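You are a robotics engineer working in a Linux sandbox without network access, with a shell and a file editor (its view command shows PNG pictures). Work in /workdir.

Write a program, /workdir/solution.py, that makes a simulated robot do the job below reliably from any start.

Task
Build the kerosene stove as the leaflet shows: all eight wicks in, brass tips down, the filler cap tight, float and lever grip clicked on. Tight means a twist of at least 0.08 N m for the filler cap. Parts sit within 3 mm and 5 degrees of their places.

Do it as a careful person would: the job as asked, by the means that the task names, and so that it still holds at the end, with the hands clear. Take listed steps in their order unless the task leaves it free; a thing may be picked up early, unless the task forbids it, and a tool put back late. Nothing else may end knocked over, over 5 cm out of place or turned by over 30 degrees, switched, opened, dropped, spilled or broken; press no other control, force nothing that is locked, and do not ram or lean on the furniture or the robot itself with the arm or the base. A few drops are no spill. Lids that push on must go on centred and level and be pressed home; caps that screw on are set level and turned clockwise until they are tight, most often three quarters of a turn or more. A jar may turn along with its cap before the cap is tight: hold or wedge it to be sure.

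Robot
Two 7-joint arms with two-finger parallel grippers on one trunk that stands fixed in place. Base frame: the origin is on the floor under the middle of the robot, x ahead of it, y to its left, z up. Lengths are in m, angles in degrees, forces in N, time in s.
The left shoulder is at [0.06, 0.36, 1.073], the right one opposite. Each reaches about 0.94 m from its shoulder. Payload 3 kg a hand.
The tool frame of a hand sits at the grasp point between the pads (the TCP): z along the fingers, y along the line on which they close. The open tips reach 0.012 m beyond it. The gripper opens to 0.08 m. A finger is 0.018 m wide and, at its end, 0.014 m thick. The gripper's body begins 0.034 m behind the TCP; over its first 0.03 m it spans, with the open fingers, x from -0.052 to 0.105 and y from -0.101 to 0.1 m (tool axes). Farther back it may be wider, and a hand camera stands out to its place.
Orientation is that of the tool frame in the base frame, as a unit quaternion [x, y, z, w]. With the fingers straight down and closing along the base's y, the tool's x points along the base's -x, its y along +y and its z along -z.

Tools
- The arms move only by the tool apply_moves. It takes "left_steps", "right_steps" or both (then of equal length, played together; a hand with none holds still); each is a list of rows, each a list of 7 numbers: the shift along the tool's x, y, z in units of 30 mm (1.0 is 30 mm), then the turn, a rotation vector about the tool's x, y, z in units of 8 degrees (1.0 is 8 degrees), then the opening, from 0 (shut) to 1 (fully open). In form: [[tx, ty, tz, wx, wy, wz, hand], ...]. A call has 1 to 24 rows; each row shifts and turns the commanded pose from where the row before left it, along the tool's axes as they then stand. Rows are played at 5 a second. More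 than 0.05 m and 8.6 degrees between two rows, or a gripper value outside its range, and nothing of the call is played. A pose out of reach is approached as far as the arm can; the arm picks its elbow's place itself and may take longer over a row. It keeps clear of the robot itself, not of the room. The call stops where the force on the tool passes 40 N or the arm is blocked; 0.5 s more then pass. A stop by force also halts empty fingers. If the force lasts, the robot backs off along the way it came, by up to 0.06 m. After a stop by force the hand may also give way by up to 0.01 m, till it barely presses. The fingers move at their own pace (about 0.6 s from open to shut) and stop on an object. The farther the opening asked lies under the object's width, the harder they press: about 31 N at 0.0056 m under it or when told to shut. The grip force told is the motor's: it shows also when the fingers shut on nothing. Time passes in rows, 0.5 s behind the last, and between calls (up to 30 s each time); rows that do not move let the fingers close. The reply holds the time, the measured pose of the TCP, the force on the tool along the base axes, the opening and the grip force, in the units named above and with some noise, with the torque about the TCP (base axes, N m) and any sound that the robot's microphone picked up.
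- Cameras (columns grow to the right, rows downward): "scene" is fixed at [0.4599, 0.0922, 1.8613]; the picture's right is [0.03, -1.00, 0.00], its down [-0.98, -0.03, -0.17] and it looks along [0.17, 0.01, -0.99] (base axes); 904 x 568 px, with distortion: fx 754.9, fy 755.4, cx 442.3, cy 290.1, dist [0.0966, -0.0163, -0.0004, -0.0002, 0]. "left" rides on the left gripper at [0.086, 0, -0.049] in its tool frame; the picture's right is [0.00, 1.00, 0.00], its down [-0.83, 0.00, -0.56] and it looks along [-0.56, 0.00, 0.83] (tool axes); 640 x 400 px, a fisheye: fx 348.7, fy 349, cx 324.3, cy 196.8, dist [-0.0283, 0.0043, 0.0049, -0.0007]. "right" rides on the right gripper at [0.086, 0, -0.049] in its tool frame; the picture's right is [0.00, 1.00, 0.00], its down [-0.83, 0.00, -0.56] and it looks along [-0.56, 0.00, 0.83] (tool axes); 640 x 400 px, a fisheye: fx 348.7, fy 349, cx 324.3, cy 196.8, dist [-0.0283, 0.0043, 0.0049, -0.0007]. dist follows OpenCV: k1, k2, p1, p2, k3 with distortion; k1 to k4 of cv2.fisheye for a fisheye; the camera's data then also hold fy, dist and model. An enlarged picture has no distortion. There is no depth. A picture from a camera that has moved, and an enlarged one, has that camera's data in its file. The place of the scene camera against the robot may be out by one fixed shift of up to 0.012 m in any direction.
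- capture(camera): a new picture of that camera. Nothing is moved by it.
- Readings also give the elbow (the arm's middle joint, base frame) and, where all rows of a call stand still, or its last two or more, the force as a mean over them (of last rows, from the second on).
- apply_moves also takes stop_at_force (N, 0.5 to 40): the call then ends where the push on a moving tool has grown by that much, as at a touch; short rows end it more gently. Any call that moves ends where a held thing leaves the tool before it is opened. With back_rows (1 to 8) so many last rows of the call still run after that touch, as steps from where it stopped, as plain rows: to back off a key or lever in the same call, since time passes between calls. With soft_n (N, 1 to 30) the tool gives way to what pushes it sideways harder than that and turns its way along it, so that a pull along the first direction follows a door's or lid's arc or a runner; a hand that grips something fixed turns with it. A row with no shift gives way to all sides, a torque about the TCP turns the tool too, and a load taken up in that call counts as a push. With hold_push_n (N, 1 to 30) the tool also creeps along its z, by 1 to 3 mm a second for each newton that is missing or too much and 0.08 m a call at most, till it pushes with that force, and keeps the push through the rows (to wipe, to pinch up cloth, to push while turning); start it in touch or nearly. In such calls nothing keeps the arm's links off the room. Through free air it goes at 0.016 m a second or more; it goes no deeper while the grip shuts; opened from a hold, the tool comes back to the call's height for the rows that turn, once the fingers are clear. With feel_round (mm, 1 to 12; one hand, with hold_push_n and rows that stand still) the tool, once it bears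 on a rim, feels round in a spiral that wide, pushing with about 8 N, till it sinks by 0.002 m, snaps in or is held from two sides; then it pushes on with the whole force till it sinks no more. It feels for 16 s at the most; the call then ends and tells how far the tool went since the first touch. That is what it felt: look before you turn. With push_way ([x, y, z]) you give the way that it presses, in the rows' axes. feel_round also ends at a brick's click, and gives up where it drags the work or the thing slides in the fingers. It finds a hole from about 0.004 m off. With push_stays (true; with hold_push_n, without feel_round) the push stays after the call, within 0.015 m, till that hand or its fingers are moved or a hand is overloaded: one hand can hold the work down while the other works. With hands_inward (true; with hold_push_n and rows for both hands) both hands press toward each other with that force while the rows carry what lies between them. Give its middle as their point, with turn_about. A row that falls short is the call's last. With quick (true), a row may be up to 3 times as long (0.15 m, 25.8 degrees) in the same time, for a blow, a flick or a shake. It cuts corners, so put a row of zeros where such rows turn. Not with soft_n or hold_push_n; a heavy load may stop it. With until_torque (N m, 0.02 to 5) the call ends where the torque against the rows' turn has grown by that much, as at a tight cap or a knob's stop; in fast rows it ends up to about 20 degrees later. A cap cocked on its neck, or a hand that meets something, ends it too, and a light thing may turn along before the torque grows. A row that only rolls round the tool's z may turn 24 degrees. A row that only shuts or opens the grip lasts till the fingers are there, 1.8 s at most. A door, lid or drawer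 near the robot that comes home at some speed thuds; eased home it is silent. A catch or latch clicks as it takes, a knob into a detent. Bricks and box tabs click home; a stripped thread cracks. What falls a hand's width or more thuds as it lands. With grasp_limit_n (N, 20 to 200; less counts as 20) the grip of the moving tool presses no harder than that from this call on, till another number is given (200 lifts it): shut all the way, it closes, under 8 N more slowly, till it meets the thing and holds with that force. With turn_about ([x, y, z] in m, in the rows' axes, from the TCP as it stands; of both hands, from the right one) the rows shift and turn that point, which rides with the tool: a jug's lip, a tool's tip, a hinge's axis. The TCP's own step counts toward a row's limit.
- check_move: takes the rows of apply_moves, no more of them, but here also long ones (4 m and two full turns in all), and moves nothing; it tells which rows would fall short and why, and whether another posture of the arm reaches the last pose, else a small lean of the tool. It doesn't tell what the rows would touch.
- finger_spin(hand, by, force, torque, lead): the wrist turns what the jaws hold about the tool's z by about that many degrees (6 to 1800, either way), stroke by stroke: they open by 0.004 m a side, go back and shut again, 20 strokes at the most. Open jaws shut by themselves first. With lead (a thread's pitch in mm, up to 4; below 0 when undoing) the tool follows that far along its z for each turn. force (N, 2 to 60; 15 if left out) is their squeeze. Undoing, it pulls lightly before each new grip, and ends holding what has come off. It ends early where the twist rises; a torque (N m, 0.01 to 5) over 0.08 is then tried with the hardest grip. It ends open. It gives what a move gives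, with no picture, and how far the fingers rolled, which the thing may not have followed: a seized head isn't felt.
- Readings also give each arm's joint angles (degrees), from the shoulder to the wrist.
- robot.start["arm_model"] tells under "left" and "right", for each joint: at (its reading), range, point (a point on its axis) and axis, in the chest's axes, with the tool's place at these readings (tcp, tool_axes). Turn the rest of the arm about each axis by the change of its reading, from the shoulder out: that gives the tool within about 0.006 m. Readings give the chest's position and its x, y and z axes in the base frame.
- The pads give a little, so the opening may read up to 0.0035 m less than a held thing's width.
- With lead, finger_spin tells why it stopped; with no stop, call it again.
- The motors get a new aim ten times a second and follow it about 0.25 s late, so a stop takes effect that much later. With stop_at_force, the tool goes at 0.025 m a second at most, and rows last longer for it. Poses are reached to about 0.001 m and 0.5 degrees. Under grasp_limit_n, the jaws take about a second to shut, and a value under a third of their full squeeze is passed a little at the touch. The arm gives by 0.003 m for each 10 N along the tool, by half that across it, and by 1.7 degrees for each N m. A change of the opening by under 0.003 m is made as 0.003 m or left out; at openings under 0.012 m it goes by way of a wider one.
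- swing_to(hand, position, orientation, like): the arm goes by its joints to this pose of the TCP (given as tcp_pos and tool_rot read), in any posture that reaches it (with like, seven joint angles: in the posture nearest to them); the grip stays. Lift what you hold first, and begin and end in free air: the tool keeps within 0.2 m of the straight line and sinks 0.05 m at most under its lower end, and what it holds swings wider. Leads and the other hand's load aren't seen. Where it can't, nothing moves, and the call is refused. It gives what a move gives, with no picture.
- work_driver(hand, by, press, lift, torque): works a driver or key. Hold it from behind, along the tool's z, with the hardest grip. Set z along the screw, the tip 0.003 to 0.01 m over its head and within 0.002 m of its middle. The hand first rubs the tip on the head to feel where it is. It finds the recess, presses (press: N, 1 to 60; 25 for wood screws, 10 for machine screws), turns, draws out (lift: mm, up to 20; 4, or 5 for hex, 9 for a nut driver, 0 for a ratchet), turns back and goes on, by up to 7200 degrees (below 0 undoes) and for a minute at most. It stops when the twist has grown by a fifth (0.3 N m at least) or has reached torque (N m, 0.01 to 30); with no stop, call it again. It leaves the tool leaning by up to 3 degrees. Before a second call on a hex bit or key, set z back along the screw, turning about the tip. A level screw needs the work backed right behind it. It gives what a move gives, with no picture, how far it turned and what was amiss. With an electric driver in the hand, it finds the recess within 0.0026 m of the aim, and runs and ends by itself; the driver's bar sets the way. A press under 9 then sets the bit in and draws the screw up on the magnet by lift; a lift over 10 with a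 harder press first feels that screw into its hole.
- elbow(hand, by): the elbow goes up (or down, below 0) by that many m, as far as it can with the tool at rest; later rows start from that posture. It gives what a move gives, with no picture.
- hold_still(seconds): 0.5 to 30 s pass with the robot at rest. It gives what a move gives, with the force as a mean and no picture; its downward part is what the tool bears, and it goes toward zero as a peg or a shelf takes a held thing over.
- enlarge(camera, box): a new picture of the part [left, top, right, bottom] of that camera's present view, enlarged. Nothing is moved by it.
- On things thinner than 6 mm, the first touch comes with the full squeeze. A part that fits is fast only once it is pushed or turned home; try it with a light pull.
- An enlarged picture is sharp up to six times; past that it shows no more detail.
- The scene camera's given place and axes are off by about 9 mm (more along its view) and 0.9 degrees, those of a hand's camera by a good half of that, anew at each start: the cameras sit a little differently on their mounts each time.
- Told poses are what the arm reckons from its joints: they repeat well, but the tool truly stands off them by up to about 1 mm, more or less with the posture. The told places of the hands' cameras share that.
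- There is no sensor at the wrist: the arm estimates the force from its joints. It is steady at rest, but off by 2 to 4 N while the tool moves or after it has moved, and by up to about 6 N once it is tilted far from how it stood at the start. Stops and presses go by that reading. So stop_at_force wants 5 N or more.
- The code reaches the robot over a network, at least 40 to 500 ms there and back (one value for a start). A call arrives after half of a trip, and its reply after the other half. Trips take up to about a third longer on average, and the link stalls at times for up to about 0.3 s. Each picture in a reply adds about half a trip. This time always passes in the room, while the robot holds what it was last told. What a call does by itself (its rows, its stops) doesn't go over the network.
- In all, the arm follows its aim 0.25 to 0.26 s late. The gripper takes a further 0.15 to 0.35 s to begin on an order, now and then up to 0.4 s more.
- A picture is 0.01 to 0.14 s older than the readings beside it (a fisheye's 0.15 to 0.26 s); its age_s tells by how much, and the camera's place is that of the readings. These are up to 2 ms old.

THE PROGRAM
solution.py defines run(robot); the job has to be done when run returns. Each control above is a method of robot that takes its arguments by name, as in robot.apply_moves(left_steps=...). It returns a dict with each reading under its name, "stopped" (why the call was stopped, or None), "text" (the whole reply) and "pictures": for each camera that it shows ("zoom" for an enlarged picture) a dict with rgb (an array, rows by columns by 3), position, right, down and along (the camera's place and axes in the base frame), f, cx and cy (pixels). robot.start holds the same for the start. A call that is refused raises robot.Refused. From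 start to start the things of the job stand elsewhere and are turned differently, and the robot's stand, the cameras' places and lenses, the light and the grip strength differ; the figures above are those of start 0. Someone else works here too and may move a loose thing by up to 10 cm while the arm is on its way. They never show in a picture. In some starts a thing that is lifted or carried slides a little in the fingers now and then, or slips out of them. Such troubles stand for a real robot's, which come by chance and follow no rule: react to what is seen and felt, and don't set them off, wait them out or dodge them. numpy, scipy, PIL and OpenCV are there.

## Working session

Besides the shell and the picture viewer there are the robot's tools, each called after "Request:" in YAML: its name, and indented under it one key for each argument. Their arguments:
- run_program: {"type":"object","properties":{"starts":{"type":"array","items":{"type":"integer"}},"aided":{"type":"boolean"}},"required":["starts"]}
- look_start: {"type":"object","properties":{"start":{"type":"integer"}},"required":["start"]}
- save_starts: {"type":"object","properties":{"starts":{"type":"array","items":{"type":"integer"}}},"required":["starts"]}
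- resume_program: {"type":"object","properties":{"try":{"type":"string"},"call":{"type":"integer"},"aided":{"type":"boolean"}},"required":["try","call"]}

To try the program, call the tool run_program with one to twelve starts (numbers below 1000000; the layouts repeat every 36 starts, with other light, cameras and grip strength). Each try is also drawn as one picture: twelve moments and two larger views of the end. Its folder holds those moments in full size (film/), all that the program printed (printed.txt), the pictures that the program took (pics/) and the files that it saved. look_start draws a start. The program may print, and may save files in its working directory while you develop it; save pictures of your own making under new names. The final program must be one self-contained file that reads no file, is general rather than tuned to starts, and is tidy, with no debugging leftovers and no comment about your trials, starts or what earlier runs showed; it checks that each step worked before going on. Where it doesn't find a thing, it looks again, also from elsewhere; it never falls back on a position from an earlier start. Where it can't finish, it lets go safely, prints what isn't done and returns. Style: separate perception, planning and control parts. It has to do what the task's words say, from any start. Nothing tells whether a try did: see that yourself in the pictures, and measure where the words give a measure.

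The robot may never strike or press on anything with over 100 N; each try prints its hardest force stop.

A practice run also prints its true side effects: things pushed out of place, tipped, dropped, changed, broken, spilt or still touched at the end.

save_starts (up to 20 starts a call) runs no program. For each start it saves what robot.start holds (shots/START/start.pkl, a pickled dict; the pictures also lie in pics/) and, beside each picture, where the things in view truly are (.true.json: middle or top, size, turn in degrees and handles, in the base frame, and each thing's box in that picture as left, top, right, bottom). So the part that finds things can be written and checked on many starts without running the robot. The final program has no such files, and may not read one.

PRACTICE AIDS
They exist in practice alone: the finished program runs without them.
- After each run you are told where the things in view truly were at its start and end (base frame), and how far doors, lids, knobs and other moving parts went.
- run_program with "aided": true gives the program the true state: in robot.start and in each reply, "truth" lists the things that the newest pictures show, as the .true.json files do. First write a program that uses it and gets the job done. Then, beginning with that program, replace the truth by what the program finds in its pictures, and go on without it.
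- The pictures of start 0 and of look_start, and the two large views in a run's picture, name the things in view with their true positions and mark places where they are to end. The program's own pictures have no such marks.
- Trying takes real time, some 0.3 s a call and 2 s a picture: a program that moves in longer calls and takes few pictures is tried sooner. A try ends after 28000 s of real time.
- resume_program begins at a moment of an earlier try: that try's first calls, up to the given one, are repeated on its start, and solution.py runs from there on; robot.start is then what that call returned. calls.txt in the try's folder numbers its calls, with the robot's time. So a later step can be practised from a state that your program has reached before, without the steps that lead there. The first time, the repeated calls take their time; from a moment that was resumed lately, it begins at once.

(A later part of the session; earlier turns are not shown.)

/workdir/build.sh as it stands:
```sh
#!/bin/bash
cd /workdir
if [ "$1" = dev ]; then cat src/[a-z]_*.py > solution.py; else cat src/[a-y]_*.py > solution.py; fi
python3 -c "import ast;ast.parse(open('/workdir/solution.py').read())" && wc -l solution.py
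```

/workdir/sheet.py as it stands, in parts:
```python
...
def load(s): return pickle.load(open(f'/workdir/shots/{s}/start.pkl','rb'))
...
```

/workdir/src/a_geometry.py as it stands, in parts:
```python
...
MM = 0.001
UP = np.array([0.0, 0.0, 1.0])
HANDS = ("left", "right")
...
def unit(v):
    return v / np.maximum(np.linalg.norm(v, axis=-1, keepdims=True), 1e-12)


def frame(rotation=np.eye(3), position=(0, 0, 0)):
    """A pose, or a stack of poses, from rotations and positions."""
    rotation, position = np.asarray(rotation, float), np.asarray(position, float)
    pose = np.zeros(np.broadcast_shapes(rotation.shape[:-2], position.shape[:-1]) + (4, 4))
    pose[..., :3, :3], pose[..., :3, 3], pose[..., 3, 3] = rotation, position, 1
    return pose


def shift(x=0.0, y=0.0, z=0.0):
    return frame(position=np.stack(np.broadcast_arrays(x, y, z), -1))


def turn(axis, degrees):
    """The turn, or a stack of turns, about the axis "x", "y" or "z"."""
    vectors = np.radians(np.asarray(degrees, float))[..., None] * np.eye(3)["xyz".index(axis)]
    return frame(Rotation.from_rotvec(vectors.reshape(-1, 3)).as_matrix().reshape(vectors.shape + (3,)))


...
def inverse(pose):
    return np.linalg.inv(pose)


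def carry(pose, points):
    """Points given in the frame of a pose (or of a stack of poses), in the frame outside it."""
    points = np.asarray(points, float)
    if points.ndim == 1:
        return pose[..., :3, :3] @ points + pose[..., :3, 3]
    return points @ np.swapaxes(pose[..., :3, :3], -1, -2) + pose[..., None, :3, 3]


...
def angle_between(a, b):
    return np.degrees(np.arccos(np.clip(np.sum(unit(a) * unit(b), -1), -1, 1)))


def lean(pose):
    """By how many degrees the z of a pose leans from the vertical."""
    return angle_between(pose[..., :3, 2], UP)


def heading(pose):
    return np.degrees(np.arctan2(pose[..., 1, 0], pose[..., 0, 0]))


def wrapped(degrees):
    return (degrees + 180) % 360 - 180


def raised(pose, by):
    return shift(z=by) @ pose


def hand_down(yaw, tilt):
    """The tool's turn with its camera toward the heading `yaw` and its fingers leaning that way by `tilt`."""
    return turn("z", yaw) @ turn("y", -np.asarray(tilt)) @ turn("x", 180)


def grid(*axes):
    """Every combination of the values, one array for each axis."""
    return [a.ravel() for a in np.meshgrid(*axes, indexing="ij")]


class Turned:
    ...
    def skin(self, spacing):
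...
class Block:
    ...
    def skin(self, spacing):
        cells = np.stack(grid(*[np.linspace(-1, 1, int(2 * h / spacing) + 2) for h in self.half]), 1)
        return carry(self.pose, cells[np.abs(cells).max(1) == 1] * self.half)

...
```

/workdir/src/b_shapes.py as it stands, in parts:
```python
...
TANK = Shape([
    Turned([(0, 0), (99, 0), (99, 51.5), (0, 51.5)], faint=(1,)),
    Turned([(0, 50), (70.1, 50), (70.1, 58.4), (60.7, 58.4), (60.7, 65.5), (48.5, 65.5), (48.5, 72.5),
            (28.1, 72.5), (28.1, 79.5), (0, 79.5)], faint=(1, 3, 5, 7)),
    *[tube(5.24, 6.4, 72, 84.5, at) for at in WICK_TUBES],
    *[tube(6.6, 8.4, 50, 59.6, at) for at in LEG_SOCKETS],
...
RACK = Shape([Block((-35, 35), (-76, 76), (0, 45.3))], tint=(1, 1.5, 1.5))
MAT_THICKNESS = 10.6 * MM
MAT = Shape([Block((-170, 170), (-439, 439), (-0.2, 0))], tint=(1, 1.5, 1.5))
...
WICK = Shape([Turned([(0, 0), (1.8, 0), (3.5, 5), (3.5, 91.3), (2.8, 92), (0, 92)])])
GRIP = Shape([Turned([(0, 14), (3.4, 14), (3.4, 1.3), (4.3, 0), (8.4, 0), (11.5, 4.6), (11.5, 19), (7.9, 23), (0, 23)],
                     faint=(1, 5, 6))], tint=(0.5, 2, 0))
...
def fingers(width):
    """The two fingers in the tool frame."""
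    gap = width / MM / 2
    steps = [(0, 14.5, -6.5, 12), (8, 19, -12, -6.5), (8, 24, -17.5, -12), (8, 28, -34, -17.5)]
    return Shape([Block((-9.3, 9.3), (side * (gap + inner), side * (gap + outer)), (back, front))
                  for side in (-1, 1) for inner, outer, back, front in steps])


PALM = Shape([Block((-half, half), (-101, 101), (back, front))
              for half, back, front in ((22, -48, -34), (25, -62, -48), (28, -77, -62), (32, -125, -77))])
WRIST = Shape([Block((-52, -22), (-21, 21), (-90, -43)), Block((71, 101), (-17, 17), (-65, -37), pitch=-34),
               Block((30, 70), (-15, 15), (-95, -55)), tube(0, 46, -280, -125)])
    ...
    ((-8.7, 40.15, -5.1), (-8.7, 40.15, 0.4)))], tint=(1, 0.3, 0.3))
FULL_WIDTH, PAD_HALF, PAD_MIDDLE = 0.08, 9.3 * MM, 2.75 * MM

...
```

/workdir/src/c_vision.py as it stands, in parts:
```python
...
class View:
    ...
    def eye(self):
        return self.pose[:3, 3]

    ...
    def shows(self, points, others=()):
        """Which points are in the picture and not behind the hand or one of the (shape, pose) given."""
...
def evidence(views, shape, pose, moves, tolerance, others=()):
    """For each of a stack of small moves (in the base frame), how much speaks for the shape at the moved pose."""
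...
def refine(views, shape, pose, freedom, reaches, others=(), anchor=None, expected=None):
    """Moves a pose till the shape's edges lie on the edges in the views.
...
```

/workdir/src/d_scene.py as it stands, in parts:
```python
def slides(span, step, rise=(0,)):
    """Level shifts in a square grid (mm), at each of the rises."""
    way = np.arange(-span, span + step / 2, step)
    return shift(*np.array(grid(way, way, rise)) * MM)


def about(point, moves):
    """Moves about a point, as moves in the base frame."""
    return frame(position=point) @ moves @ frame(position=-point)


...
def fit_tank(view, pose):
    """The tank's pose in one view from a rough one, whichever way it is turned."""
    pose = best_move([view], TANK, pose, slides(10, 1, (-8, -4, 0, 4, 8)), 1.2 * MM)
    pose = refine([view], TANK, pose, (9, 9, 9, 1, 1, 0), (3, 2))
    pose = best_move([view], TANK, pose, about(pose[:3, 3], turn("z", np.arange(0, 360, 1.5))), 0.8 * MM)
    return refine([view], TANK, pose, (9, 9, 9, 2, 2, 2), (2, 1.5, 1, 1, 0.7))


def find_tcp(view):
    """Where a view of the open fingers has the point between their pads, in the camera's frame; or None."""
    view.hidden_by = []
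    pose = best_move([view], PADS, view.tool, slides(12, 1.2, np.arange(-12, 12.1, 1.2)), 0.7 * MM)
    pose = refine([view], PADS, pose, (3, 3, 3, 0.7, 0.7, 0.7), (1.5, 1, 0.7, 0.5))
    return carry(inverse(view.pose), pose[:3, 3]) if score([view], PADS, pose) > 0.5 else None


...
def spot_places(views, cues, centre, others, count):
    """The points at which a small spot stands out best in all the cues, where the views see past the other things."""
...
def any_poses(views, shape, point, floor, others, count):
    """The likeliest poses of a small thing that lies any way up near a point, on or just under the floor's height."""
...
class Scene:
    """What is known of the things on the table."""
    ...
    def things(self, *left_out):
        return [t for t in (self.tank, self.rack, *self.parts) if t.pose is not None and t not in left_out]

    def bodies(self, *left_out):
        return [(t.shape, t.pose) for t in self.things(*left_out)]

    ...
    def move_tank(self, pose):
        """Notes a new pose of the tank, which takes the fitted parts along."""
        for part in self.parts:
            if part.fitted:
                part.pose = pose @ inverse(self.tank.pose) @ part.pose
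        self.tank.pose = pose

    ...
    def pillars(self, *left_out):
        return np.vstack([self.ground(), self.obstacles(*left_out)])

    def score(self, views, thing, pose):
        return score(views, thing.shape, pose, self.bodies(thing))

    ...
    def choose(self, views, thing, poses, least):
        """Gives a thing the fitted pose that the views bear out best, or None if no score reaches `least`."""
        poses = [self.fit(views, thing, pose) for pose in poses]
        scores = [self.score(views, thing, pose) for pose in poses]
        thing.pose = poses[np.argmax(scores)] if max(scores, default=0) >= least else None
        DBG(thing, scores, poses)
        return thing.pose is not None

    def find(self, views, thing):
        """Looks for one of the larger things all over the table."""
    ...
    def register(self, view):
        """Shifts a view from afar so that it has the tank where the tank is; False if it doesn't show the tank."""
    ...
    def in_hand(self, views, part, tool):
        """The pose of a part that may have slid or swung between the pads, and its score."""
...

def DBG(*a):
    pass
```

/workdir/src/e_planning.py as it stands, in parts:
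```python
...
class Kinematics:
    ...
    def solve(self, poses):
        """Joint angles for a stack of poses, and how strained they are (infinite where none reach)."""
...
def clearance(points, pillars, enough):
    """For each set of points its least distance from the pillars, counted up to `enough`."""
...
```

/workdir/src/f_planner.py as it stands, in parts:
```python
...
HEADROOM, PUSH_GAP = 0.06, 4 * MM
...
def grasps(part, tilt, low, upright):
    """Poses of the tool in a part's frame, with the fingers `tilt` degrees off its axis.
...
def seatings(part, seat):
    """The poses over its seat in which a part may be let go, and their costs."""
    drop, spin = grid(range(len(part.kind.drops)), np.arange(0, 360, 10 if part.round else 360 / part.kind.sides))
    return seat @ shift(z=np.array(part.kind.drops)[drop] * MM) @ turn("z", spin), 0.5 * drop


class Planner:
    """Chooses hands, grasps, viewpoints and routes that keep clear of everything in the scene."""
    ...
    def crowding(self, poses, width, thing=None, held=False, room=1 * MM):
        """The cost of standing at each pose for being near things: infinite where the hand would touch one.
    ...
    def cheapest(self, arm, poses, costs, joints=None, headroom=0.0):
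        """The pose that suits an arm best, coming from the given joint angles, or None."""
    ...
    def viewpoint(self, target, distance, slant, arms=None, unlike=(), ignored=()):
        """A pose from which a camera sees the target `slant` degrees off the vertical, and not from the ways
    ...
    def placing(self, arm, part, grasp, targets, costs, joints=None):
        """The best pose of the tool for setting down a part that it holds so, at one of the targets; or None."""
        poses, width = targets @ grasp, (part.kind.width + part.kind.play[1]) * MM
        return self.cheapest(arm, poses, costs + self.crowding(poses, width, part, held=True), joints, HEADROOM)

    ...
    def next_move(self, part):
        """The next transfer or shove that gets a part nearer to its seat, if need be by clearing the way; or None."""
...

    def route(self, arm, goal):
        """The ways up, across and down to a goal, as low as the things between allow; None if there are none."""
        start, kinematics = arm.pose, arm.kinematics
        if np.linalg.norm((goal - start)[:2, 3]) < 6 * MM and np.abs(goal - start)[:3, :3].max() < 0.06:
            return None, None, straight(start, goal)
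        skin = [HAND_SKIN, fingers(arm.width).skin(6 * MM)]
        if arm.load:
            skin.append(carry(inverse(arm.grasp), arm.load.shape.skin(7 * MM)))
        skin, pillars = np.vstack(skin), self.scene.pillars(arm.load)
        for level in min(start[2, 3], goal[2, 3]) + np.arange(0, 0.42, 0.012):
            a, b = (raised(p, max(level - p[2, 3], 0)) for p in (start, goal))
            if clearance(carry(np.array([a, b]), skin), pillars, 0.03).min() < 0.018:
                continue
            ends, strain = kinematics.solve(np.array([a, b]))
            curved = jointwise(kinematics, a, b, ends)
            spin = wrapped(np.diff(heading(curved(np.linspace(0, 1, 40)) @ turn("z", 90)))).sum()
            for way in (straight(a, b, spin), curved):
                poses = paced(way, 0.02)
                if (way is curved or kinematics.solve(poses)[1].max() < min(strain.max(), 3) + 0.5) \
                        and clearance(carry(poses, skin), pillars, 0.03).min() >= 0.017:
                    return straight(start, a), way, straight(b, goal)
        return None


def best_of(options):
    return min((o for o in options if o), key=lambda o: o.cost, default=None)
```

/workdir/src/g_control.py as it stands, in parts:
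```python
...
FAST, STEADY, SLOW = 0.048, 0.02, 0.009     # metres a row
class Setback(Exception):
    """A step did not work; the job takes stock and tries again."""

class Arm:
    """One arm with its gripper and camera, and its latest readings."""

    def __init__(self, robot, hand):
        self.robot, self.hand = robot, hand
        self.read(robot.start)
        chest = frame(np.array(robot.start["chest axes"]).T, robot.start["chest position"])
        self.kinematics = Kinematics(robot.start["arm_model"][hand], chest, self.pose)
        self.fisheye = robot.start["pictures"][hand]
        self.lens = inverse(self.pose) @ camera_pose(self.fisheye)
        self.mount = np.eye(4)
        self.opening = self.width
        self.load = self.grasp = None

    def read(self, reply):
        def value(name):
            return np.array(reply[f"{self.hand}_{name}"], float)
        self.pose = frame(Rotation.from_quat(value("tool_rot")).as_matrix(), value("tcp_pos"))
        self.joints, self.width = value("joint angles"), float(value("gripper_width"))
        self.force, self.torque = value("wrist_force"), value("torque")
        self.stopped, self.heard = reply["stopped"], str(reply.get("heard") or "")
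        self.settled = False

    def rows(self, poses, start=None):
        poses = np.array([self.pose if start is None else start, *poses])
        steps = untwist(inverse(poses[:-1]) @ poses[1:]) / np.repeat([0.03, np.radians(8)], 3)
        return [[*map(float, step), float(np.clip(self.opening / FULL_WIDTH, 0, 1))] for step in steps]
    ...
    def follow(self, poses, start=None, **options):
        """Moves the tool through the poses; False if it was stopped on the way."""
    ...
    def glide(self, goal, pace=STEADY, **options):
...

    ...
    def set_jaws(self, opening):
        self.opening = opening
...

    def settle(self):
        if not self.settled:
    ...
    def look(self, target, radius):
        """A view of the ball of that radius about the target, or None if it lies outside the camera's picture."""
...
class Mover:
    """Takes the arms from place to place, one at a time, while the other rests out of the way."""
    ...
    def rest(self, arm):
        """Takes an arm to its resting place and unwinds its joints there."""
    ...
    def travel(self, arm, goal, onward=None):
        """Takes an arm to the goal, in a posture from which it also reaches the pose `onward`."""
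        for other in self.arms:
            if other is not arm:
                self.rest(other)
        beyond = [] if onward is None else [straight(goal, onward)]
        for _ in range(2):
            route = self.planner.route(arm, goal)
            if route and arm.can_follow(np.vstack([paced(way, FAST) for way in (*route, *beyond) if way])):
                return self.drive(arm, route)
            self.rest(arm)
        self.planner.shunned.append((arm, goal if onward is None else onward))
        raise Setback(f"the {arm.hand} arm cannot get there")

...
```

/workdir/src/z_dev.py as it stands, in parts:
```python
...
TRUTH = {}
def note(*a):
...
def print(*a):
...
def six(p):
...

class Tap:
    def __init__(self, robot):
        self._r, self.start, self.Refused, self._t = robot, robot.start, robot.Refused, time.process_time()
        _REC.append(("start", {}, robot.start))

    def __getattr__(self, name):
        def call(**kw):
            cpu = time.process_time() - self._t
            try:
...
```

```bash
cd /workdir && python3 - <<'E'
p='src/d_scene.py'; s=open(p).read()
s=s.replace('''

def DBG(*a):''','''
    def on_seat(self, views, part, highest):
        """The pose of a part that was let go on its seat and may stand up to `highest` over it, and its score."""
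        shape, others, seat = part.shape, self.bodies(part), self.seat(part)
        poses = [raised(seat, rise) for rise in np.arange(-4 * MM * bool(part.kind.fixing), highest, 1.5 * MM)]
        moves = slides(3, 1)
        values = np.array([evidence(views, shape, pose, moves, 0.6 * MM, others) for pose in poses])
        rise, move = np.unravel_index(np.argmax(values), values.shape)
        pose = moves[move] @ poses[rise]
        pose = refine(views, shape, pose, (2, 2, 2, 3, 3, 0 if part.round else 2), (2, 1.5, 1, 1, 0.7), others,
                      pose @ shift(z=0.7 * shape.height))
        return pose, self.score(views, part, pose)


def DBG(*a):''')
open(p,'w').write(s)

p='src/f_planner.py'; s=open(p).read()
s=s.replace('''    def route(self''','''    def poke(self, part, top):
        """The pose in which the tip of the shut fingers bears on the middle of a part's top; or None."""
        yaw, tilt = grid(np.arange(0, 360, 15), (0, 10, -10, 20, -20, 30, -30, 40))
        poses = frame(position=top) @ hand_down(yaw, tilt) @ shift(PAD_HALF * np.sign(tilt), 0, -TIP)
        costs = self.crowding(poses, 0, part) + np.abs(tilt) / 20
        return best_of([self.cheapest(arm, poses, costs, headroom=HEADROOM) for arm in self.arms])

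    def stroke(self, part):
        """The longest clockwise turn for which a hand can hold a part on its seat: the pose to begin in, and the degrees."""
        kind, step, options = part.kind, 5, []
        seat = frame(position=self.scene.seat(part)[:3, 3])
        for tilt in (0, 10, -10, 20, -20):
            poses = seat @ turn("z", np.arange(0, 360, step)) @ grasps(part, tilt, kind.lows[0], True)[0]
            free = np.isfinite(self.crowding(poses, (kind.width + kind.play[1]) * MM, part, room=0.7 * MM))
            for arm in self.arms:
                joints, strain = arm.kinematics.solve(poses)
                smooth = free & (strain < 2) & (np.abs(joints - np.roll(joints, 1, 0)).max(1) < 25)
                arcs = step * (np.cumprod([np.roll(smooth, k) for k in range(19)], 0).sum(0) - 1)
                option = self.cheapest(arm, poses, np.where(arcs >= 20, abs(tilt) / 5 - arcs / 10, np.inf), headroom=HEADROOM)
                options.append((option, arcs[option.index]) if option else None)
            if any(options):
                return min(filter(None, options), key=lambda entry: entry[0].cost)
        return None, 0

    def hover(self, pose, points, pillars, gap):
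        """The pose raised so far that the points, which ride on it, are `gap` clear of the pillars."""
        rises = np.arange(0.01, 0.25, 0.003)
        clear = clearance(carry(raised(pose, rises), points), pillars, 2 * gap) >= gap
        return raised(pose, rises[np.argmax(clear)])

    def route(self''')
open(p,'w').write(s)
p='src/b_shapes.py'; s=open(p).read()
s=s.replace("FULL_WIDTH, PAD_HALF, PAD_MIDDLE = 0.08, 9.3 * MM, 2.75 * MM","FULL_WIDTH, TIP, PAD_HALF, PAD_MIDDLE = 0.08, 12 * MM, 9.3 * MM, 2.75 * MM")
open(p,'w').write(s)

p='src/g_control.py'; s=open(p).read()
s=s.replace('''        self.robot, self.hand = robot, hand
        self.read''','''        self.robot, self.hand = robot, hand
        self.offset = np.zeros(3)
        self.read''').replace('value("tcp_pos"))','value("tcp_pos") + self.offset)')
s=s.replace('''        self.settled = False

    def rows''','''        self.settled = False
        if self.load:
            self.load.pose = self.pose @ inverse(self.grasp)

    def rows''').replace('''        self.offset = np.zeros(3)
''','''        self.offset, self.mount = np.zeros(3), np.eye(4)
        self.load = self.grasp = None
''').replace('''        self.mount = np.eye(4)
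        self.opening = self.width
        self.load = self.grasp = None
''','''        self.opening = self.width
''')
s=s.replace('''class Arm:''','''class Replan(Exception):
    """A plan turned out not to fit; the job makes another."""


class Arm:''')
s=s.replace('''raise Setback(f"the {arm.hand} arm cannot get there")''','''raise Replan(f"the {arm.hand} arm cannot get there")''')
open(p,'w').write(s)
E
cat > src/h_lookout.py <<'E'


class Lookout:
    """Takes the cameras to where they see what is wanted, and keeps the scene up to date."""

    def __init__(self, scene, planner, mover):
        self.scene, self.planner, self.mover, self.arms = scene, planner, mover, mover.arms

    def go_and_see(self, target, distance, slant, arms=None, unlike=(), ignored=()):
        """Brings a camera to bear on the target; gives its arm, or None if no hand gets there."""
        for _ in range(3):
            option = self.planner.viewpoint(target, distance, slant, arms, unlike, ignored)
            if option is None:
                break
            try:
                self.mover.travel(option.arm, option.pose)
                return option.arm
            except Replan:
                continue
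        return None

    def find_tank(self):
        """Looks down on the table from one place after another till the tank shows."""
        for arm, y in zip(self.arms[::-1] * 2, (-0.05, 0.05, -0.3, 0.3)):
            self.mover.travel(arm, shift(0.47, y, 1.18) @ hand_down(180, 14))
            pose = find_tank(arm.look(carry(arm.pose @ arm.lens, 0.45 * UP), 0.4))
            if pose is not None:
                return pose
        raise Setback("the tank is not to be seen")

    def calibrate(self, arm):
        """Finds out how an arm's camera sits, from the fingers and from the tank; gives the tank's pose."""
        arm.mount = np.eye(4)
        arm.set_jaws(FULL_WIDTH)
        centre, views, sightings, tcp = self.scene.tank.pose[:3, 3], [], [], None
        for slant in (35, 35, 5, 25, 40, 15):
            if self.go_and_see(centre + 0.1 * UP, 0.25, slant, [arm], [unit(centre + 0.1 * UP - v.eye) for v in views]):
                view = arm.look(centre + 0.06 * UP, 0.125)
                pose = fit_tank(view, self.scene.tank.pose)
                if score([view], TANK, pose) > 0.4:
                    views.append(view)
                    sightings.append(pose)
                if tcp is None:
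                    tcp = find_tcp(arm.look(arm.pose[:3, 3], 0.07))
            if len(views) >= 3:
                mount, tank, miss = calibrate(arm.lens, views, sightings, tcp)
                DBG("calibrated", arm.hand, mount, tank, miss, tcp)
                if miss < 1.5 * MM:
                    arm.mount = mount
                    return tank
        raise Setback(f"the {arm.hand} camera gives no steady view of the tank")

    def get_bearings(self):
        """Finds the tank, and makes both arms and their cameras agree on where it is."""
        scene = self.scene
        scene.tank.pose, scene.unseen = None, min(arm.pose[2, 3] for arm in self.arms) - 0.06
        scene.tank.pose = self.find_tank()
        scene.unseen = scene.floor + TALLEST
        scene.tank.pose = self.calibrate(self.arms[1])
        offset = (scene.tank.pose - self.calibrate(self.arms[0]))[:3, 3]
        if np.linalg.norm(offset) > 4 * MM:
            raise Setback("the arms disagree on where the tank is")
        self.arms[0].offset += offset

    def survey(self, slant):
        """Views of the whole mat from above."""
        views, centre = [], self.scene.tank.pose[:3, 3] + [-0.07, 0, 0]
        for y in (0.12, 0.36, -0.12, -0.36):
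            arm = self.go_and_see(centre + [0, y, 0], 0.44, slant, [self.arms[int(y < 0)]], ignored=self.scene.things())
            if arm:
                views += [arm.look(centre + [0, y + aside, 0], 0.23) for aside in (-0.24, 0, 0.24) if abs(y + aside) < 0.4]
        return [view for view in views if view]

    def close_views(self, part, point):
        """Views of a small thing from near by and from different sides."""
        views = []
        for slant in (42, 42, 30):
            arm = self.go_and_see(point, 0.19, slant, unlike=[unit(point - view.eye) for view in views], ignored=[part])
            view = arm and arm.look(point, part.shape.size + 0.017)
            if view:
                views.append(view)
        return views

    def inspect(self, part, point):
        """Finds how a small part lies that is near a point; False if it is not there."""
        scene, views = self.scene, self.close_views(part, point)
        poses = any_poses(views, part.shape, point, scene.floor, scene.bodies(part), 6)
        return scene.choose(views, part, poses, 0.5)

    def take_stock(self):
        """Finds all that is loose on the table, as far as it is not where it was."""
        scene = self.scene
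        loose = [scene.rack, *sorted((p for p in scene.parts if not p.fitted), key=lambda p: (len(p.kind.cues), -p.shape.size))]
        loose.sort(key=lambda thing: thing.small * (1 if thing.shape is GRIP else 2))
        views = []
        for slant in (0, 25):
            scene.unseen = scene.floor + TALLEST
            views += self.survey(slant)
            for thing in loose:
                if thing.pose is not None and scene.score(views, thing, thing.pose) < 0.55:
                    thing.pose = None
            for thing in (scene.mat, *loose):
                if thing.pose is None and not thing.small:
                    scene.find(views, thing)
            if all(thing.pose is not None for thing in (scene.mat, *loose) if not thing.small):
                scene.unseen = None
                for part in loose:
                    if part.pose is None:
                        spots = spot_places(views, part.kind.cues, scene.tank.pose[:3, 3], scene.bodies(part), 3)
                        any(self.inspect(part, spot) for spot in spots)
            missing = [thing.name for thing in (scene.mat, *loose) if thing.pose is None]
            if not missing:
                return
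        raise Setback("not to be seen: " + ", ".join(missing))

    def confirm(self, arm, part):
        """Checks from over a part that it still lies as it did; gives the small move that it has made."""
        view = arm.look(part.middle, 1.15 * part.shape.size + 0.008)
        pose, value = self.scene.follow([view], part, 5) if view else (None, 0)
        DBG("confirm", part, pose, value)
        if value < 0.4:
            part.pose = None
            raise Setback(f"the {part.name} is no longer where it was")
        moved, before, part.pose = pose @ inverse(part.pose), part.middle, pose
        if np.linalg.norm(part.middle - before) > 2.5 * MM:
            raise Replan(f"the {part.name} has shifted")
        return moved

    def confirm_tank(self, arm, seat):
        """Checks from over a seat where the tank is."""
        scene = self.scene
        view = arm.look((seat[:3, 3] + scene.tank.middle) / 2, 0.11) or arm.look(seat[:3, 3], 0.11)
        pose, value = scene.follow([view], scene.tank, 8) if view else (None, 0)
        DBG("tank", scene.tank, pose, value)
        if value < 0.35:
            raise Setback("the tank is no longer where it was")
        scene.move_tank(pose)

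    def both_views(self, arm, part, point, radius):
        """Views of a point near the tank from the working hand and from the resting one."""
        other = self.arms[arm is self.arms[0]]
        views = [arm.look(point, radius)]
        wide = other.look(self.scene.tank.middle + 0.02 * UP, 0.13)
        near = other.look(point, radius)
        if wide and near:
            for view in (wide, near):
                view.hidden_by += [(fingers(arm.width), arm.pose), (PALM, arm.pose), (WRIST, arm.pose)]
            if self.scene.register(wide):
                near.pose[:3, 3] = wide.eye
                views.append(near)
        return [view for view in views if view]

    def check_load(self, arm):
        """Measures how the held part sits in the fingers."""
        part = arm.load
        views = self.both_views(arm, part, part.middle, 1.1 * part.shape.size + 0.008)
        pose, value = self.scene.in_hand(views, part, arm.pose)
        DBG("held", part, pose, value, len(views))
        if value < 0.35:
            raise Setback(f"the {part.name} is not in the fingers as it should be")
        part.pose, arm.grasp = pose, inverse(pose) @ arm.pose

    def check_seat(self, arm, part, highest):
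        """Measures where a part has come to rest on its seat; gives its offset from that, and its lean."""
        seat = self.scene.seat(part)
        self.confirm_tank(arm, seat)
        seat = self.scene.seat(part)
        views = self.both_views(arm, part, carry(seat, part.shape.middle) + highest / 2 * UP, 1.1 * part.shape.size + highest / 2)
        pose, value = self.scene.on_seat(views, part, highest)
        DBG("seat", part, pose, value, len(views))
        if value < 0.4:
            part.pose = None
            raise Setback(f"the {part.name} is not on its seat")
        part.pose = pose
        return part.middle - carry(seat, part.shape.middle), lean(pose)
E
cat > src/y_job.py <<'E'


class Fitter:
    """Takes, carries, sets down, presses and screws."""

    def __init__(self, scene, planner, mover, lookout):
        self.scene, self.planner, self.mover, self.lookout = scene, planner, mover, lookout

    def above(self, arm, goal, gap=0.018):
        """The pose over a goal in which the fingers and their load are clear of all beneath."""
        points = fingers(arm.width).skin(6 * MM)
        if arm.load:
            points = np.vstack([points, carry(inverse(arm.grasp), arm.load.shape.skin(6 * MM))])
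        return self.planner.hover(goal, points, self.scene.pillars(arm.load), gap)

    def over(self, arm, goal, part):
        """The pose over a goal in which the fingertips are above a part."""
        top = carry(part.pose, part.shape.skin())[:, 2].max()
        return raised(goal, max(top + 0.018 - carry(goal, fingers(arm.width).skin())[:, 2].min(), 0.01))

    def lower(self, arm, goal, force=12):
        """Goes straight down to a goal in stages, each of which mends the last one's error; False at a touch."""
        height = arm.pose[2, 3] - goal[2, 3]
        stages = [rise for rise in (height - 4 * MM, height - 14 * MM, 5 * MM) if rise >= 5 * MM]
        return all(arm.glide(raised(goal, rise), SLOW, stop_at_force=force) for rise in (*sorted(stages)[::-1], 0))

    def rise(self, arm, pose):
        """Goes straight up to the height of a pose."""
        if not arm.glide(raised(arm.pose, max(pose[2, 3] - arm.pose[2, 3], 0)), SLOW * 1.5):
            raise Setback(f"the {arm.hand} arm was stopped: {arm.stopped}")

    def take(self, move):
        arm, part, kind = move.arm, move.part, move.part.kind
        arm.set_jaws((kind.width + kind.play[0]) * MM)
        hover = self.over(arm, move.pick, part)
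        self.mover.travel(arm, hover, move.pick)
        if not self.lower(arm, self.lookout.confirm(arm, part) @ move.pick):
            self.planner.shunned.append((arm, move.pick))
            raise Setback(f"the hand met something on its way down to the {part.name}")
        arm.set_jaws(0)
        if not holds(arm, kind):
            raise Setback(f"the fingers did not close on the {part.name}")
        arm.load, arm.grasp = part, move.grasp
        self.rise(arm, self.above(arm, arm.pose))

    def bring(self, move):
        """Takes the held part to over its target; gives the pose of the tool that sets it there."""
        arm, part, goal = move.arm, move.part, move.target @ move.grasp
        for _ in range(4):
            self.mover.travel(arm, self.above(arm, goal, 0.014), goal)
            if not holds(arm, part.kind):
                raise Setback(f"the {part.name} has slipped from the fingers")
            if move.final:
                self.lookout.confirm_tank(arm, self.scene.seat(part))
            self.lookout.check_load(arm)
            targets, costs = seatings(part, self.scene.seat(part)) if move.final else (move.target[None], 0)
            swing = np.linalg.norm((targets @ arm.grasp - goal)[:, :3, :3], axis=(1, 2))
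            option = self.planner.placing(arm, part, arm.grasp, targets, costs + 10 * swing)
            if option is None:
                raise Setback(f"the {part.name} cannot be set down as it is held")
            strayed, goal = np.abs((option.pose - goal)[:3] * [0.03, 0.03, 0.03, 1]).max(), option.pose
            if strayed < 3 * MM:
                return goal
        raise Setback(f"the {part.name} does not keep still in the fingers")

    def let_go(self, arm):
        part, arm.load = arm.load, None
        arm.set_jaws((part.kind.width + part.kind.play[1]) * MM)
        self.rise(arm, self.over(arm, arm.pose, part))

    def press(self, arm, depth, force):
        """Presses down slowly, by `depth` and what the arm gives, till the force is reached; True at a click."""
        start, steps = arm.pose, np.arange(1, depth / MM + 0.35 * force + 2) * MM
        arm.follow(raised(start, -steps), stop_at_force=force)
        DBG("pressed", (arm.pose - start)[:3, 3] / MM, arm.force, arm.heard)
        return bool(arm.heard)

    def poke(self, part, force):
        """Presses a part home with the shut fingertips; gives the arm and whether it clicked."""
        top = carry(part.pose, part.shape.height * UP)
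        depth = max(top[2] - carry(self.scene.seat(part), part.shape.height * UP)[2], 0)
        option = self.planner.poke(part, top - depth * UP)
        if option is None:
            raise Setback(f"no finger gets at the {part.name}")
        arm, touch = option.arm, raised(option.pose, depth)
        arm.set_jaws(0)
        self.mover.travel(arm, raised(touch, 0.02), option.pose)
        self.lower(arm, raised(touch, 3 * MM))
        clicked = self.press(arm, depth + 3 * MM, force)
        self.rise(arm, raised(touch, 0.03))
        arm.set_jaws(0.05)
        return arm, clicked

    def screw(self, part):
        """Turns a cap clockwise, stroke by stroke, till it is tight; gives the arm."""
        option, arc = self.planner.stroke(part)
        if option is None:
            raise Setback(f"no hand can turn the {part.name}")
        arm, start, kind, axis = option.arm, option.pose, part.kind, self.scene.seat(part)[:3, 3]
        forward = about(axis, turn("z", -np.arange(5, arc + 1, 5))) @ start
        arm.set_jaws((kind.width + kind.play[1]) * MM)
        self.mover.travel(arm, self.over(arm, start, part), forward[-1])
        if not self.lower(arm, start):
            raise Setback(f"the hand met something on its way down to the {part.name}")
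        for count in range(int(900 / arc)):
            arm.set_jaws(0)
            if not holds(arm, kind):
                raise Setback(f"the fingers did not close on the {part.name}")
            arm.settle()
            before = arm.torque[2]
            arm.follow(raised(forward, -0.1 * MM * np.arange(len(forward))), start, until_torque=0.25)
            tight = arm.stopped
            arm.settle()
            DBG("stroke", count, heading(arm.pose) - heading(start), before, arm.torque, arm.force, tight)
            arm.set_jaws((kind.width + kind.play[1]) * MM)
            if tight:
                self.rise(arm, self.over(arm, arm.pose, part))
                return arm
            arm.glide(start)
        raise Setback(f"the {part.name} does not get tight")

    def shove(self, move):
        arm, part = move.arm, move.part
        arm.set_jaws(move.width)
        self.mover.travel(arm, self.over(arm, move.start, part), move.start)
        if not self.lower(arm, move.start):
            self.planner.shunned.append((arm, move.start))
            raise Setback(f"the hand met something on its way down to the {part.name}")
        arm.glide(frame(position=move.move + PUSH_GAP * unit(move.move)) @ move.start, 4 * MM, stop_at_force=10)
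        pushed = (arm.pose - move.start)[:3, 3] * [1, 1, 0] - PUSH_GAP * unit(move.move)
        arm.glide(frame(position=-2 * MM * unit(move.move)) @ arm.pose, SLOW)
        self.rise(arm, self.over(arm, arm.pose, part))
        part.pose = frame(position=pushed) @ part.pose


def holds(arm, kind):
    """Whether the opening is what it is with a part of that kind between the pads."""
    return max(kind.width - 3.5, 0.4 * kind.width) < arm.width / MM < kind.width + 2.5


class Job:
    """Fits the parts in the leaflet's order, and takes stock whenever a step goes wrong."""

    def __init__(self, robot):
        self.arms = [Arm(robot, hand) for hand in HANDS]
        self.scene = Scene()
        self.planner = Planner(self.scene, self.arms)
        self.mover = Mover(self.arms, self.planner)
        self.lookout = Lookout(self.scene, self.planner, self.mover)
        self.fitter = Fitter(self.scene, self.planner, self.mover, self.lookout)

    def advance(self, part):
        """Makes one move toward fitting a part."""
        move = self.planner.next_move(part)
        DBG("move", part, move)
        if move is None:
            raise Setback(f"there is no way to take the {part.name} to its place")
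        if isinstance(move, Shove):
            self.fitter.shove(move)
            return self.find_again(part)
        arm = move.arm
        self.fitter.take(move)
        goal = self.fitter.bring(move)
        if not self.fitter.lower(arm, goal) and arm.pose[2, 3] - goal[2, 3] > 4 * MM:
            raise Setback(f"the {move.part.name} meets something on its way down")
        if not move.final:
            self.fitter.let_go(arm)
            return self.find_again(move.part)
        height = part.pose[2, 3] - self.scene.seat(part)[2, 3]
        clicked = part.kind.fixing == "click" and self.fitter.press(arm, height, 28)
        self.fitter.let_go(arm)
        self.finish(arm, part, clicked, height + 0.012)

    def finish(self, arm, part, clicked, highest):
        """Makes sure that a part which was let go over its seat is home."""
        offset, leaning = self.lookout.check_seat(arm, part, highest)
        if part.kind.fixing == "screw":
            arm = self.fitter.screw(part)
            offset, leaning = self.lookout.check_seat(arm, part, highest)
        elif part.kind.fixing == "click" and not clicked or part.shape is WICK and offset[2] > 1.5 * MM:
            arm, clicked = self.fitter.poke(part, 32 if part.kind.fixing else 12)
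            offset, leaning = self.lookout.check_seat(arm, part, highest)
        DBG("done", part.name, (offset / MM).round(1), leaning.round(1), clicked)
        part.fitted = True

    def find_again(self, part):
        """Looks where a part has come to lie that was set down or pushed."""
        if part.small:
            found = self.lookout.inspect(part, part.middle)
        else:
            found = self.scene.choose(self.lookout.far_views(part), part, [part.pose], 0.45)
        if not found:
            raise Setback(f"the {part.name} is not where it was left")

    def build(self):
        self.lookout.get_bearings()
        self.lookout.take_stock()
        for part in self.scene.parts:
            for _ in range(10):
                if not part.fitted:
                    try:
                        self.advance(part)
                    except Replan as reason:
                        print(reason)
        for arm in self.arms:
            self.mover.rest(arm)


def run(robot):
    Job(robot).build()
E
python3 - <<'E'
p='/workdir/src/h_lookout.py'; s=open(p).read()
s=s.replace('''    def close_views(self, part, point):
        """Views of a small thing from near by and from different sides."""
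        views = []
        for slant in (42, 42, 30):
            arm = self.go_and_see(point, 0.19, slant, unlike=[unit(point - view.eye) for view in views], ignored=[part])
            view = arm and arm.look(point, part.shape.size + 0.017)''','''    def close_views(self, part, point):
        """Views of a thing from near by and from different sides."""
        views, distance = [], 0.16 + 1.6 * part.shape.size
        for slant in (42, 42, 30) if part.small else (30, 30):
            arm = self.go_and_see(point, distance, slant, unlike=[unit(point - view.eye) for view in views], ignored=[part])
            view = arm and arm.look(point, 1.1 * part.shape.size + 0.016)''')
s=s.replace('''        loose = [scene.rack, *sorted((p for p in scene.parts if not p.fitted), key=lambda p: (len(p.kind.cues), -p.shape.size))]
        loose.sort(key=lambda thing: thing.small * (1 if thing.shape is GRIP else 2))
''','''        loose = [scene.rack, *sorted((p for p in scene.parts if not p.fitted), key=lambda p: (len(p.kind.cues), -p.shape.radius))]
''')
open(p,'w').write(s)
p='/workdir/src/y_job.py'; s=open(p).read()
s=s.replace("self.lookout.far_views(part)","self.lookout.close_views(part, part.middle)")
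open(p,'w').write(s)
p='/workdir/src/b_shapes.py'; s=open(p).read()
s=s.replace("MAT_THICKNESS = 10.6 * MM","MAT_THICKNESS, TALLEST = 10.6 * MM, 0.15")
open(p,'w').write(s)
p='/workdir/src/z_dev.py'; s=open(p).read()
s=s.replace('''class Tap:''','''NAMES = {"wick": "stove wick", "float": "oil float"}


def vs_truth(part, pose):
    seen = TRUTH.get(NAMES.get(part.name, part.name))
    if not seen or pose is None:
        return ""
    m = carry(pose, part.shape.middle)
    t = min(seen[max(seen)], key=lambda t: np.linalg.norm(m - t["centre"]))
    return f"[true{max(seen) - len(_REC) + 1}: err {((m - t['centre']) * 1e3).round(1).tolist()} tilt {t['tilt']} vs {lean(pose):.1f}]"


def tl(p):
    return f"{heading(p):.0f}/{np.degrees(np.arcsin(p[2, 0])):.0f}"


def DBG(*a):
    r = lambda v: np.round(v, 2).tolist()
    if isinstance(a[0], Thing):
        thing, scores, poses = a
        if thing.shape is not WICK or thing.pose is None:
            note("FOUND", thing.name, r(scores), [round(float(lean(p))) for p in poses], None if thing.pose is None else r(thing.middle * 1e3), vs_truth(thing, thing.pose))
    elif a[0] == "calibrated":
        note("CAL", a[1], six(a[2]), six(a[3]), r(a[4] * 1e3), a[5] is not None)
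    elif a[0] in ("confirm", "tank", "held", "seat"):
        thing, pose, value = a[1:4]
        d = "" if pose is None else f"moved {np.round((carry(pose, thing.shape.middle) - thing.middle) * 1e3, 1).tolist()} by {angle_between(pose[:3, 2], thing.pose[:3, 2]):.1f} yaw {wrapped(heading(pose) - heading(thing.pose)):.1f}"
        note(a[0].upper(), thing.name, r(value), a[4:], d, vs_truth(thing, pose))
    elif a[0] == "move":
        m = a[2]
        note("MOVE", a[1].name, m and (f"SHOVE {m.arm.hand} {m.cost:.1f} {r(m.move * 1e3)} {tl(m.start)} w{m.width}" if isinstance(m, Shove) else f"{m.part.name} {m.arm.hand} {m.cost:.1f} {tl(m.pick)}>{tl(m.target @ m.grasp)} final={m.final}"))
    else:
        note(a[0].upper(), *[r(v) if isinstance(v, (np.ndarray, float)) else v for v in a[1:]])


class Tap:''')
open(p,'w').write(s)
E
cd /workdir; ./build.sh dev
```

```text
1917 solution.py
```

Request:
run_program:
  starts: [16]
  aided: true

```text
start 16: the program ran to its end; ended at 132 s after 91 calls; force stops 0; side effects: none; picture: runs/012_start16/film.png
truly, at the start (base frame, m): stove wick middle [0.521, 0.182, 0.797], turned -90.0 degrees; stove wick middle [0.559, 0.182, 0.797], turned -90.0 degrees; stove wick middle [0.521, 0.144, 0.797], turned -90.0 degrees; stove wick middle [0.559, 0.144, 0.797], turned -90.0 degrees; stove wick middle [0.521, 0.106, 0.797], turned -90.0 degrees; stove wick middle [0.559, 0.106, 0.797], turned -90.0 degrees; stove wick middle [0.521, 0.068, 0.797], turned -90.0 degrees; stove wick middle [0.559, 0.068, 0.797], turned -90.0 degrees; inner sleeve middle [0.483, -0.085, 0.796], turned 36.0 degrees; outer sleeve middle [0.72, -0.27, 0.794], turned -90.0 degrees; heat jacket middle [0.694, -0.478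, 0.792], turned -82.0 degrees; flame plate middle [0.503, -0.363, 0.761], turned 57.0 degrees; pot stand middle [0.723, 0.256, 0.821], turned -120.0 degrees; filler cap middle [0.487, -0.272, 0.758], turned -69.0 degrees; oil float middle [0.54, -0.16, 0.765], turned -90.0 degrees; lever grip middle [0.662, 0.07, 0.762], turned 98.0 degrees
truly, at the end (base frame, m): stove wick middle [0.521, 0.182, 0.797], turned -90.0 degrees; stove wick middle [0.559, 0.182, 0.797], turned -90.0 degrees; stove wick middle [0.521, 0.144, 0.797], turned -90.0 degrees; stove wick middle [0.559, 0.144, 0.797], turned -90.0 degrees; stove wick middle [0.521, 0.106, 0.797], turned -90.0 degrees; stove wick middle [0.559, 0.106, 0.797], turned -90.0 degrees; stove wick middle [0.521, 0.068, 0.797], turned -90.0 degrees; stove wick middle [0.559, 0.068, 0.797], turned -90.0 degrees; inner sleeve middle [0.483, -0.085, 0.796], turned 36.0 degrees; outer sleeve middle [0.72, -0.27, 0.794], turned -90.0 degrees; heat jacket middle [0.694, -0.478, 0.792], turned -82.0 degrees; flame plate middle [0.503, -0.363, 0.761], turned 57.0 degrees; pot stand middle [0.723, 0.256, 0.821], turned -120.0 degrees; filler cap middle [0.487, -0.272, 0.758], turned -69.0 degrees; oil float middle [0.54, -0.16, 0.765], turned -90.0 degrees; lever grip middle [0.662, 0.07, 0.762], turned 98.0 degrees
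Traceback (most recent call last):
  File "solution.py", line 1911, in run
    _run(Tap(robot))
    ~~~~^^^^^^^^^^^^
  File "solution.py", line 1812, in run
    Job(robot).build()
    ~~~~~~~~~~~~~~~~^^
  File "solution.py", line 1799, in build
    self.lookout.take_stock()
    ~~~~~~~~~~~~~~~~~~~~~~~^^
  File "solution.py", line 1541, in take_stock
    raise Setback("not to be seen: " + ", ".join(missing))
<run_path>.Setback: not to be seen: wick, wick, lever grip, filler cap, float

cpu 61
```

```bash
cd /workdir; wc -l src/*; grep -v '^ ' runs/012_start16/log.txt | cut -c1-220 | head -40; grep -E '^  [0-9]+ (apply|swing|check)' runs/012_start16/log.txt | cut -c1-170 | head -50
```

```text
  285 src/a_geometry.py
   95 src/b_shapes.py
  179 src/c_vision.py
  292 src/d_scene.py
  118 src/e_planning.py
  332 src/f_planner.py
  127 src/g_control.py
  174 src/h_lookout.py
  210 src/y_job.py
  105 src/z_dev.py
 1917 total
CAL right [-3.7, 2.9, -1.4, 0.5, -0.2, -0.3] [690.2, -79.9, 750.3, 0.0, 0.0, -0.3] 0.35 True
CAL left [-4.3, -3.2, 1.9, 0.6, 0.1, -0.1] [690.5, -78.9, 749.8, 0.0, 0.0, -0.3] 0.31 True
FOUND mat [0.71] [0] [634.36, -80.37, 750.35] 
FOUND wick block [0.61, 0.16, 0.2, 0.18, 0.2, 0.19] [0, 0, 0, 0, 0, 0] [541.65, 127.08, 773.0] 
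FOUND pot stand [0.81] [0] [722.43, 255.08, 820.25] [true1: err [-0.6, -0.9, -0.8] tilt 0 vs 0.0]
FOUND heat jacket [0.81, 0.27] [0, 0] [694.09, -478.6, 791.35] [true1: err [0.1, -0.6, -0.7] tilt 0 vs 0.0]
FOUND outer sleeve [0.83] [0] [720.55, -270.63, 793.85] [true1: err [0.6, -0.6, -0.2] tilt 0 vs 0.0]
FOUND flame plate [0.82, 0.38, 0.32, 0.45] [0, 7, 0, 3] [503.59, -362.26, 760.35] [true1: err [0.6, 0.7, -0.7] tilt 0 vs 0.0]
FOUND inner sleeve [0.77, 0.12, 0.18, 0.25, 0.25, 0.24] [0, 0, 0, 3, 0, 0] [482.05, -84.73, 795.35] [true1: err [-0.9, 0.3, -0.7] tilt 0 vs 0.0]
FOUND wick [0.34] [5] None 
FOUND wick [0.35] [6] None 
FOUND wick [0.34] [5] None 
FOUND wick [0.35] [6] None 
FOUND wick [0.34] [5] None 
FOUND wick [0.35] [6] None 
FOUND wick [0.34] [5] None 
FOUND wick [0.35] [6] None 
FOUND wick [0.34] [5] None 
FOUND wick [0.35] [6] None 
FOUND wick [0.41] [0] None 
FOUND wick [0.41] [0] None 
FOUND wick [0.42] [0] None 
FOUND wick [0.41] [0] None 
FOUND wick [0.42] [0] None 
FOUND wick [0.41] [0] None 
FOUND wick [0.42] [0] None 
Traceback (most recent call last):
<run_path>.Setback: not to be seen: wick, wick, lever grip, filler cap, float

  1 apply l  n8 t2.3 [0.4404, 0.4601, 1.1001] yaw135 tilt-12 q[4, -34, -21, 147, -2, 59, -58] F[-0.3, -1.0, -0.6] Tz0.16 w0.0801   
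  3 apply r  n6 t4.3 [0.4702, -0.0493, 1.18] yaw180 tilt14 q[22, -1, 12, 102, 8, 91, 33] F[0.8, -0.6, -1.0] Tz-0.11 w0.0801   
  6 apply r  n11 t9.5 [0.4397, -0.4606, 1.0988] yaw-135 tilt-12 q[12, -36, -28, 147, -7, 59, -54] F[-0.8, -1.6, 2.6] Tz-0.09 w0.0801   cpu1.0
  8 apply l  n11 t12.7 [0.4704, 0.0498, 1.181] yaw-180 tilt14 q[12, -1, 21, 102, 8, 91, 33] F[-2.2, 0.2, 1.0] Tz0.06 w0.0801   
  11 apply l  n11 t17.9 [0.4402, 0.4602, 1.1003] yaw135 tilt-12 q[4, -34, -20, 147, -1, 59, -58] F[-0.4, -1.2, 0.2] Tz0.23 w0.0801   
  13 apply r  n8 t20.4 [0.4699, -0.2994, 1.181] yaw180 tilt14 q[10, -17, -2, 119, 1, 92, 8] F[1.3, -0.4, -0.1] Tz0.05 w0.0801   
  16 apply r  n1 t23.0 [0.47, -0.2993, 1.1807] yaw180 tilt14 q[10, -17, -2, 119, 1, 92, 8] F[1.4, -0.7, 0.3] Tz0.08 w0.0801   
  18 apply r  n9 t26.5 [0.6588, -0.0936, 1.0201] yaw-150 tilt-2 q[18, 20, 6, 99, -2, 59, -5] F[-2.7, -0.3, -0.2] Tz0.06 w0.0801   
  23 apply r  n17 t34.0 [0.7369, -0.1025, 1.0047] yaw-30 tilt10 q[7, 33, 20, 85, -22, 59, -116] F[-0.4, -0.8, -0.2] Tz-0.09 w0.0801   
  27 apply r  n6 t38.0 [0.6595, -0.0773, 1.0217] yaw0 tilt22 q[2, 16, 25, 113, -28, 36, -134] F[-0.8, 0.3, 1.6] Tz-0.29 w0.0801   
  30 apply l  n1 t40.6 [0.4403, 0.4599, 1.1008] yaw135 tilt-12 q[4, -34, -20, 147, -1, 59, -58] F[-1.0, 1.3, 0.1] Tz0.17 w0.0801   
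  31 apply r  n19 t45.2 [0.4404, -0.4599, 1.0987] yaw-135 tilt-12 q[-20, -32, 1, 147, 13, 60, -70] F[-1.2, -1.7, 0.0] Tz-0.11 w0.0801   
  33 apply l  n14 t48.8 [0.657, -0.061, 1.0199] yaw150 tilt-2 q[29, 35, 9, 76, -6, 67, 8] F[-0.9, 0.2, 0.4] Tz0.04 w0.0801   
  38 apply l  n13 t54.6 [0.7307, -0.01, 0.9894] yaw60 tilt-2 q[16, 48, 22, 60, -15, 74, -85] F[-0.1, -0.7, 0.8] Tz0.08 w0.0801   
  42 apply l  n7 t58.8 [0.66, -0.0966, 1.0195] yaw30 tilt22 q[28, 38, 19, 75, -36, 66, -93] F[0.0, 0.5, 0.3] Tz0.3 w0.0801   
  46 apply l  n6 t62.6 [0.6139, 0.0282, 1.1096] yaw60 tilt22 q[23, 18, 16, 90, -28, 77, -74] F[-1.3, 0.1, -0.9] Tz0.2 w0.0801   
  52 apply l  n7 t66.7 [0.6207, 0.2676, 1.1104] yaw90 tilt22 q[10, 5, 6, 106, -22, 76, -67] F[-1.3, -0.7, 0.1] Tz0.06 w0.0801   
  56 apply l  n9 t70.9 [0.4397, 0.4605, 1.0997] yaw135 tilt-12 q[-5, -33, -13, 148, 4, 59, -63] F[-0.4, 0.1, 0.7] Tz0.24 w0.0801   
  58 apply r  n14 t74.5 [0.6103, -0.1918, 1.1092] yaw-45 tilt22 q[0, -1, 22, 117, -24, 58, -101] F[-1.7, 0.2, -0.3] Tz-0.07 w0.0801   
  64 apply r  n7 t78.6 [0.6128, -0.4312, 1.1105] yaw-60 tilt22 q[-11, -6, 8, 123, -23, 52, -111] F[-2.5, -1.8, -1.2] Tz0.03 w0.0801   
  68 apply r  n12 t112.3 [0.4395, -0.4599, 1.1] yaw-135 tilt-12 q[-20, -32, 1, 147, 14, 60, -70] F[-0.8, -0.5, 1.1] Tz-0.21 w0.0801   cpu29.1
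  70 apply l  n9 t114.9 [0.5538, 0.157, 1.0819] yaw120 tilt-2 q[11, -3, 10, 121, 2, 61, -39] F[-1.8, 0.6, 0.6] Tz0.1 w0.0801   
  76 apply l  n7 t119.1 [0.5179, 0.3848, 1.0664] yaw135 tilt10 q[0, -11, 0, 130, -8, 68, -42] F[-1.3, -0.4, 1.4] Tz0.23 w0.0801   
  80 apply l  n5 t122.5 [0.4401, 0.4604, 1.099] yaw135 tilt-12 q[-3, -33, -14, 147, 3, 59, -63] F[0.2, 0.3, -0.8] Tz-0.04 w0.0801   
  82 apply r  n6 t125.2 [0.5503, -0.3161, 1.0837] yaw-120 tilt-2 q[-12, -11, 16, 129, 5, 60, -59] F[-1.0, -0.5, 1.3] Tz-0.13 w0.0801   
  88 apply r  n6 t130.0 [0.504, -0.5044, 1.0846] yaw-150 tilt-2 q[-26, -15, 7, 134, 4, 60, -51] F[-1.0, -1.6, 1.3] Tz-0.04 w0.0801   
```

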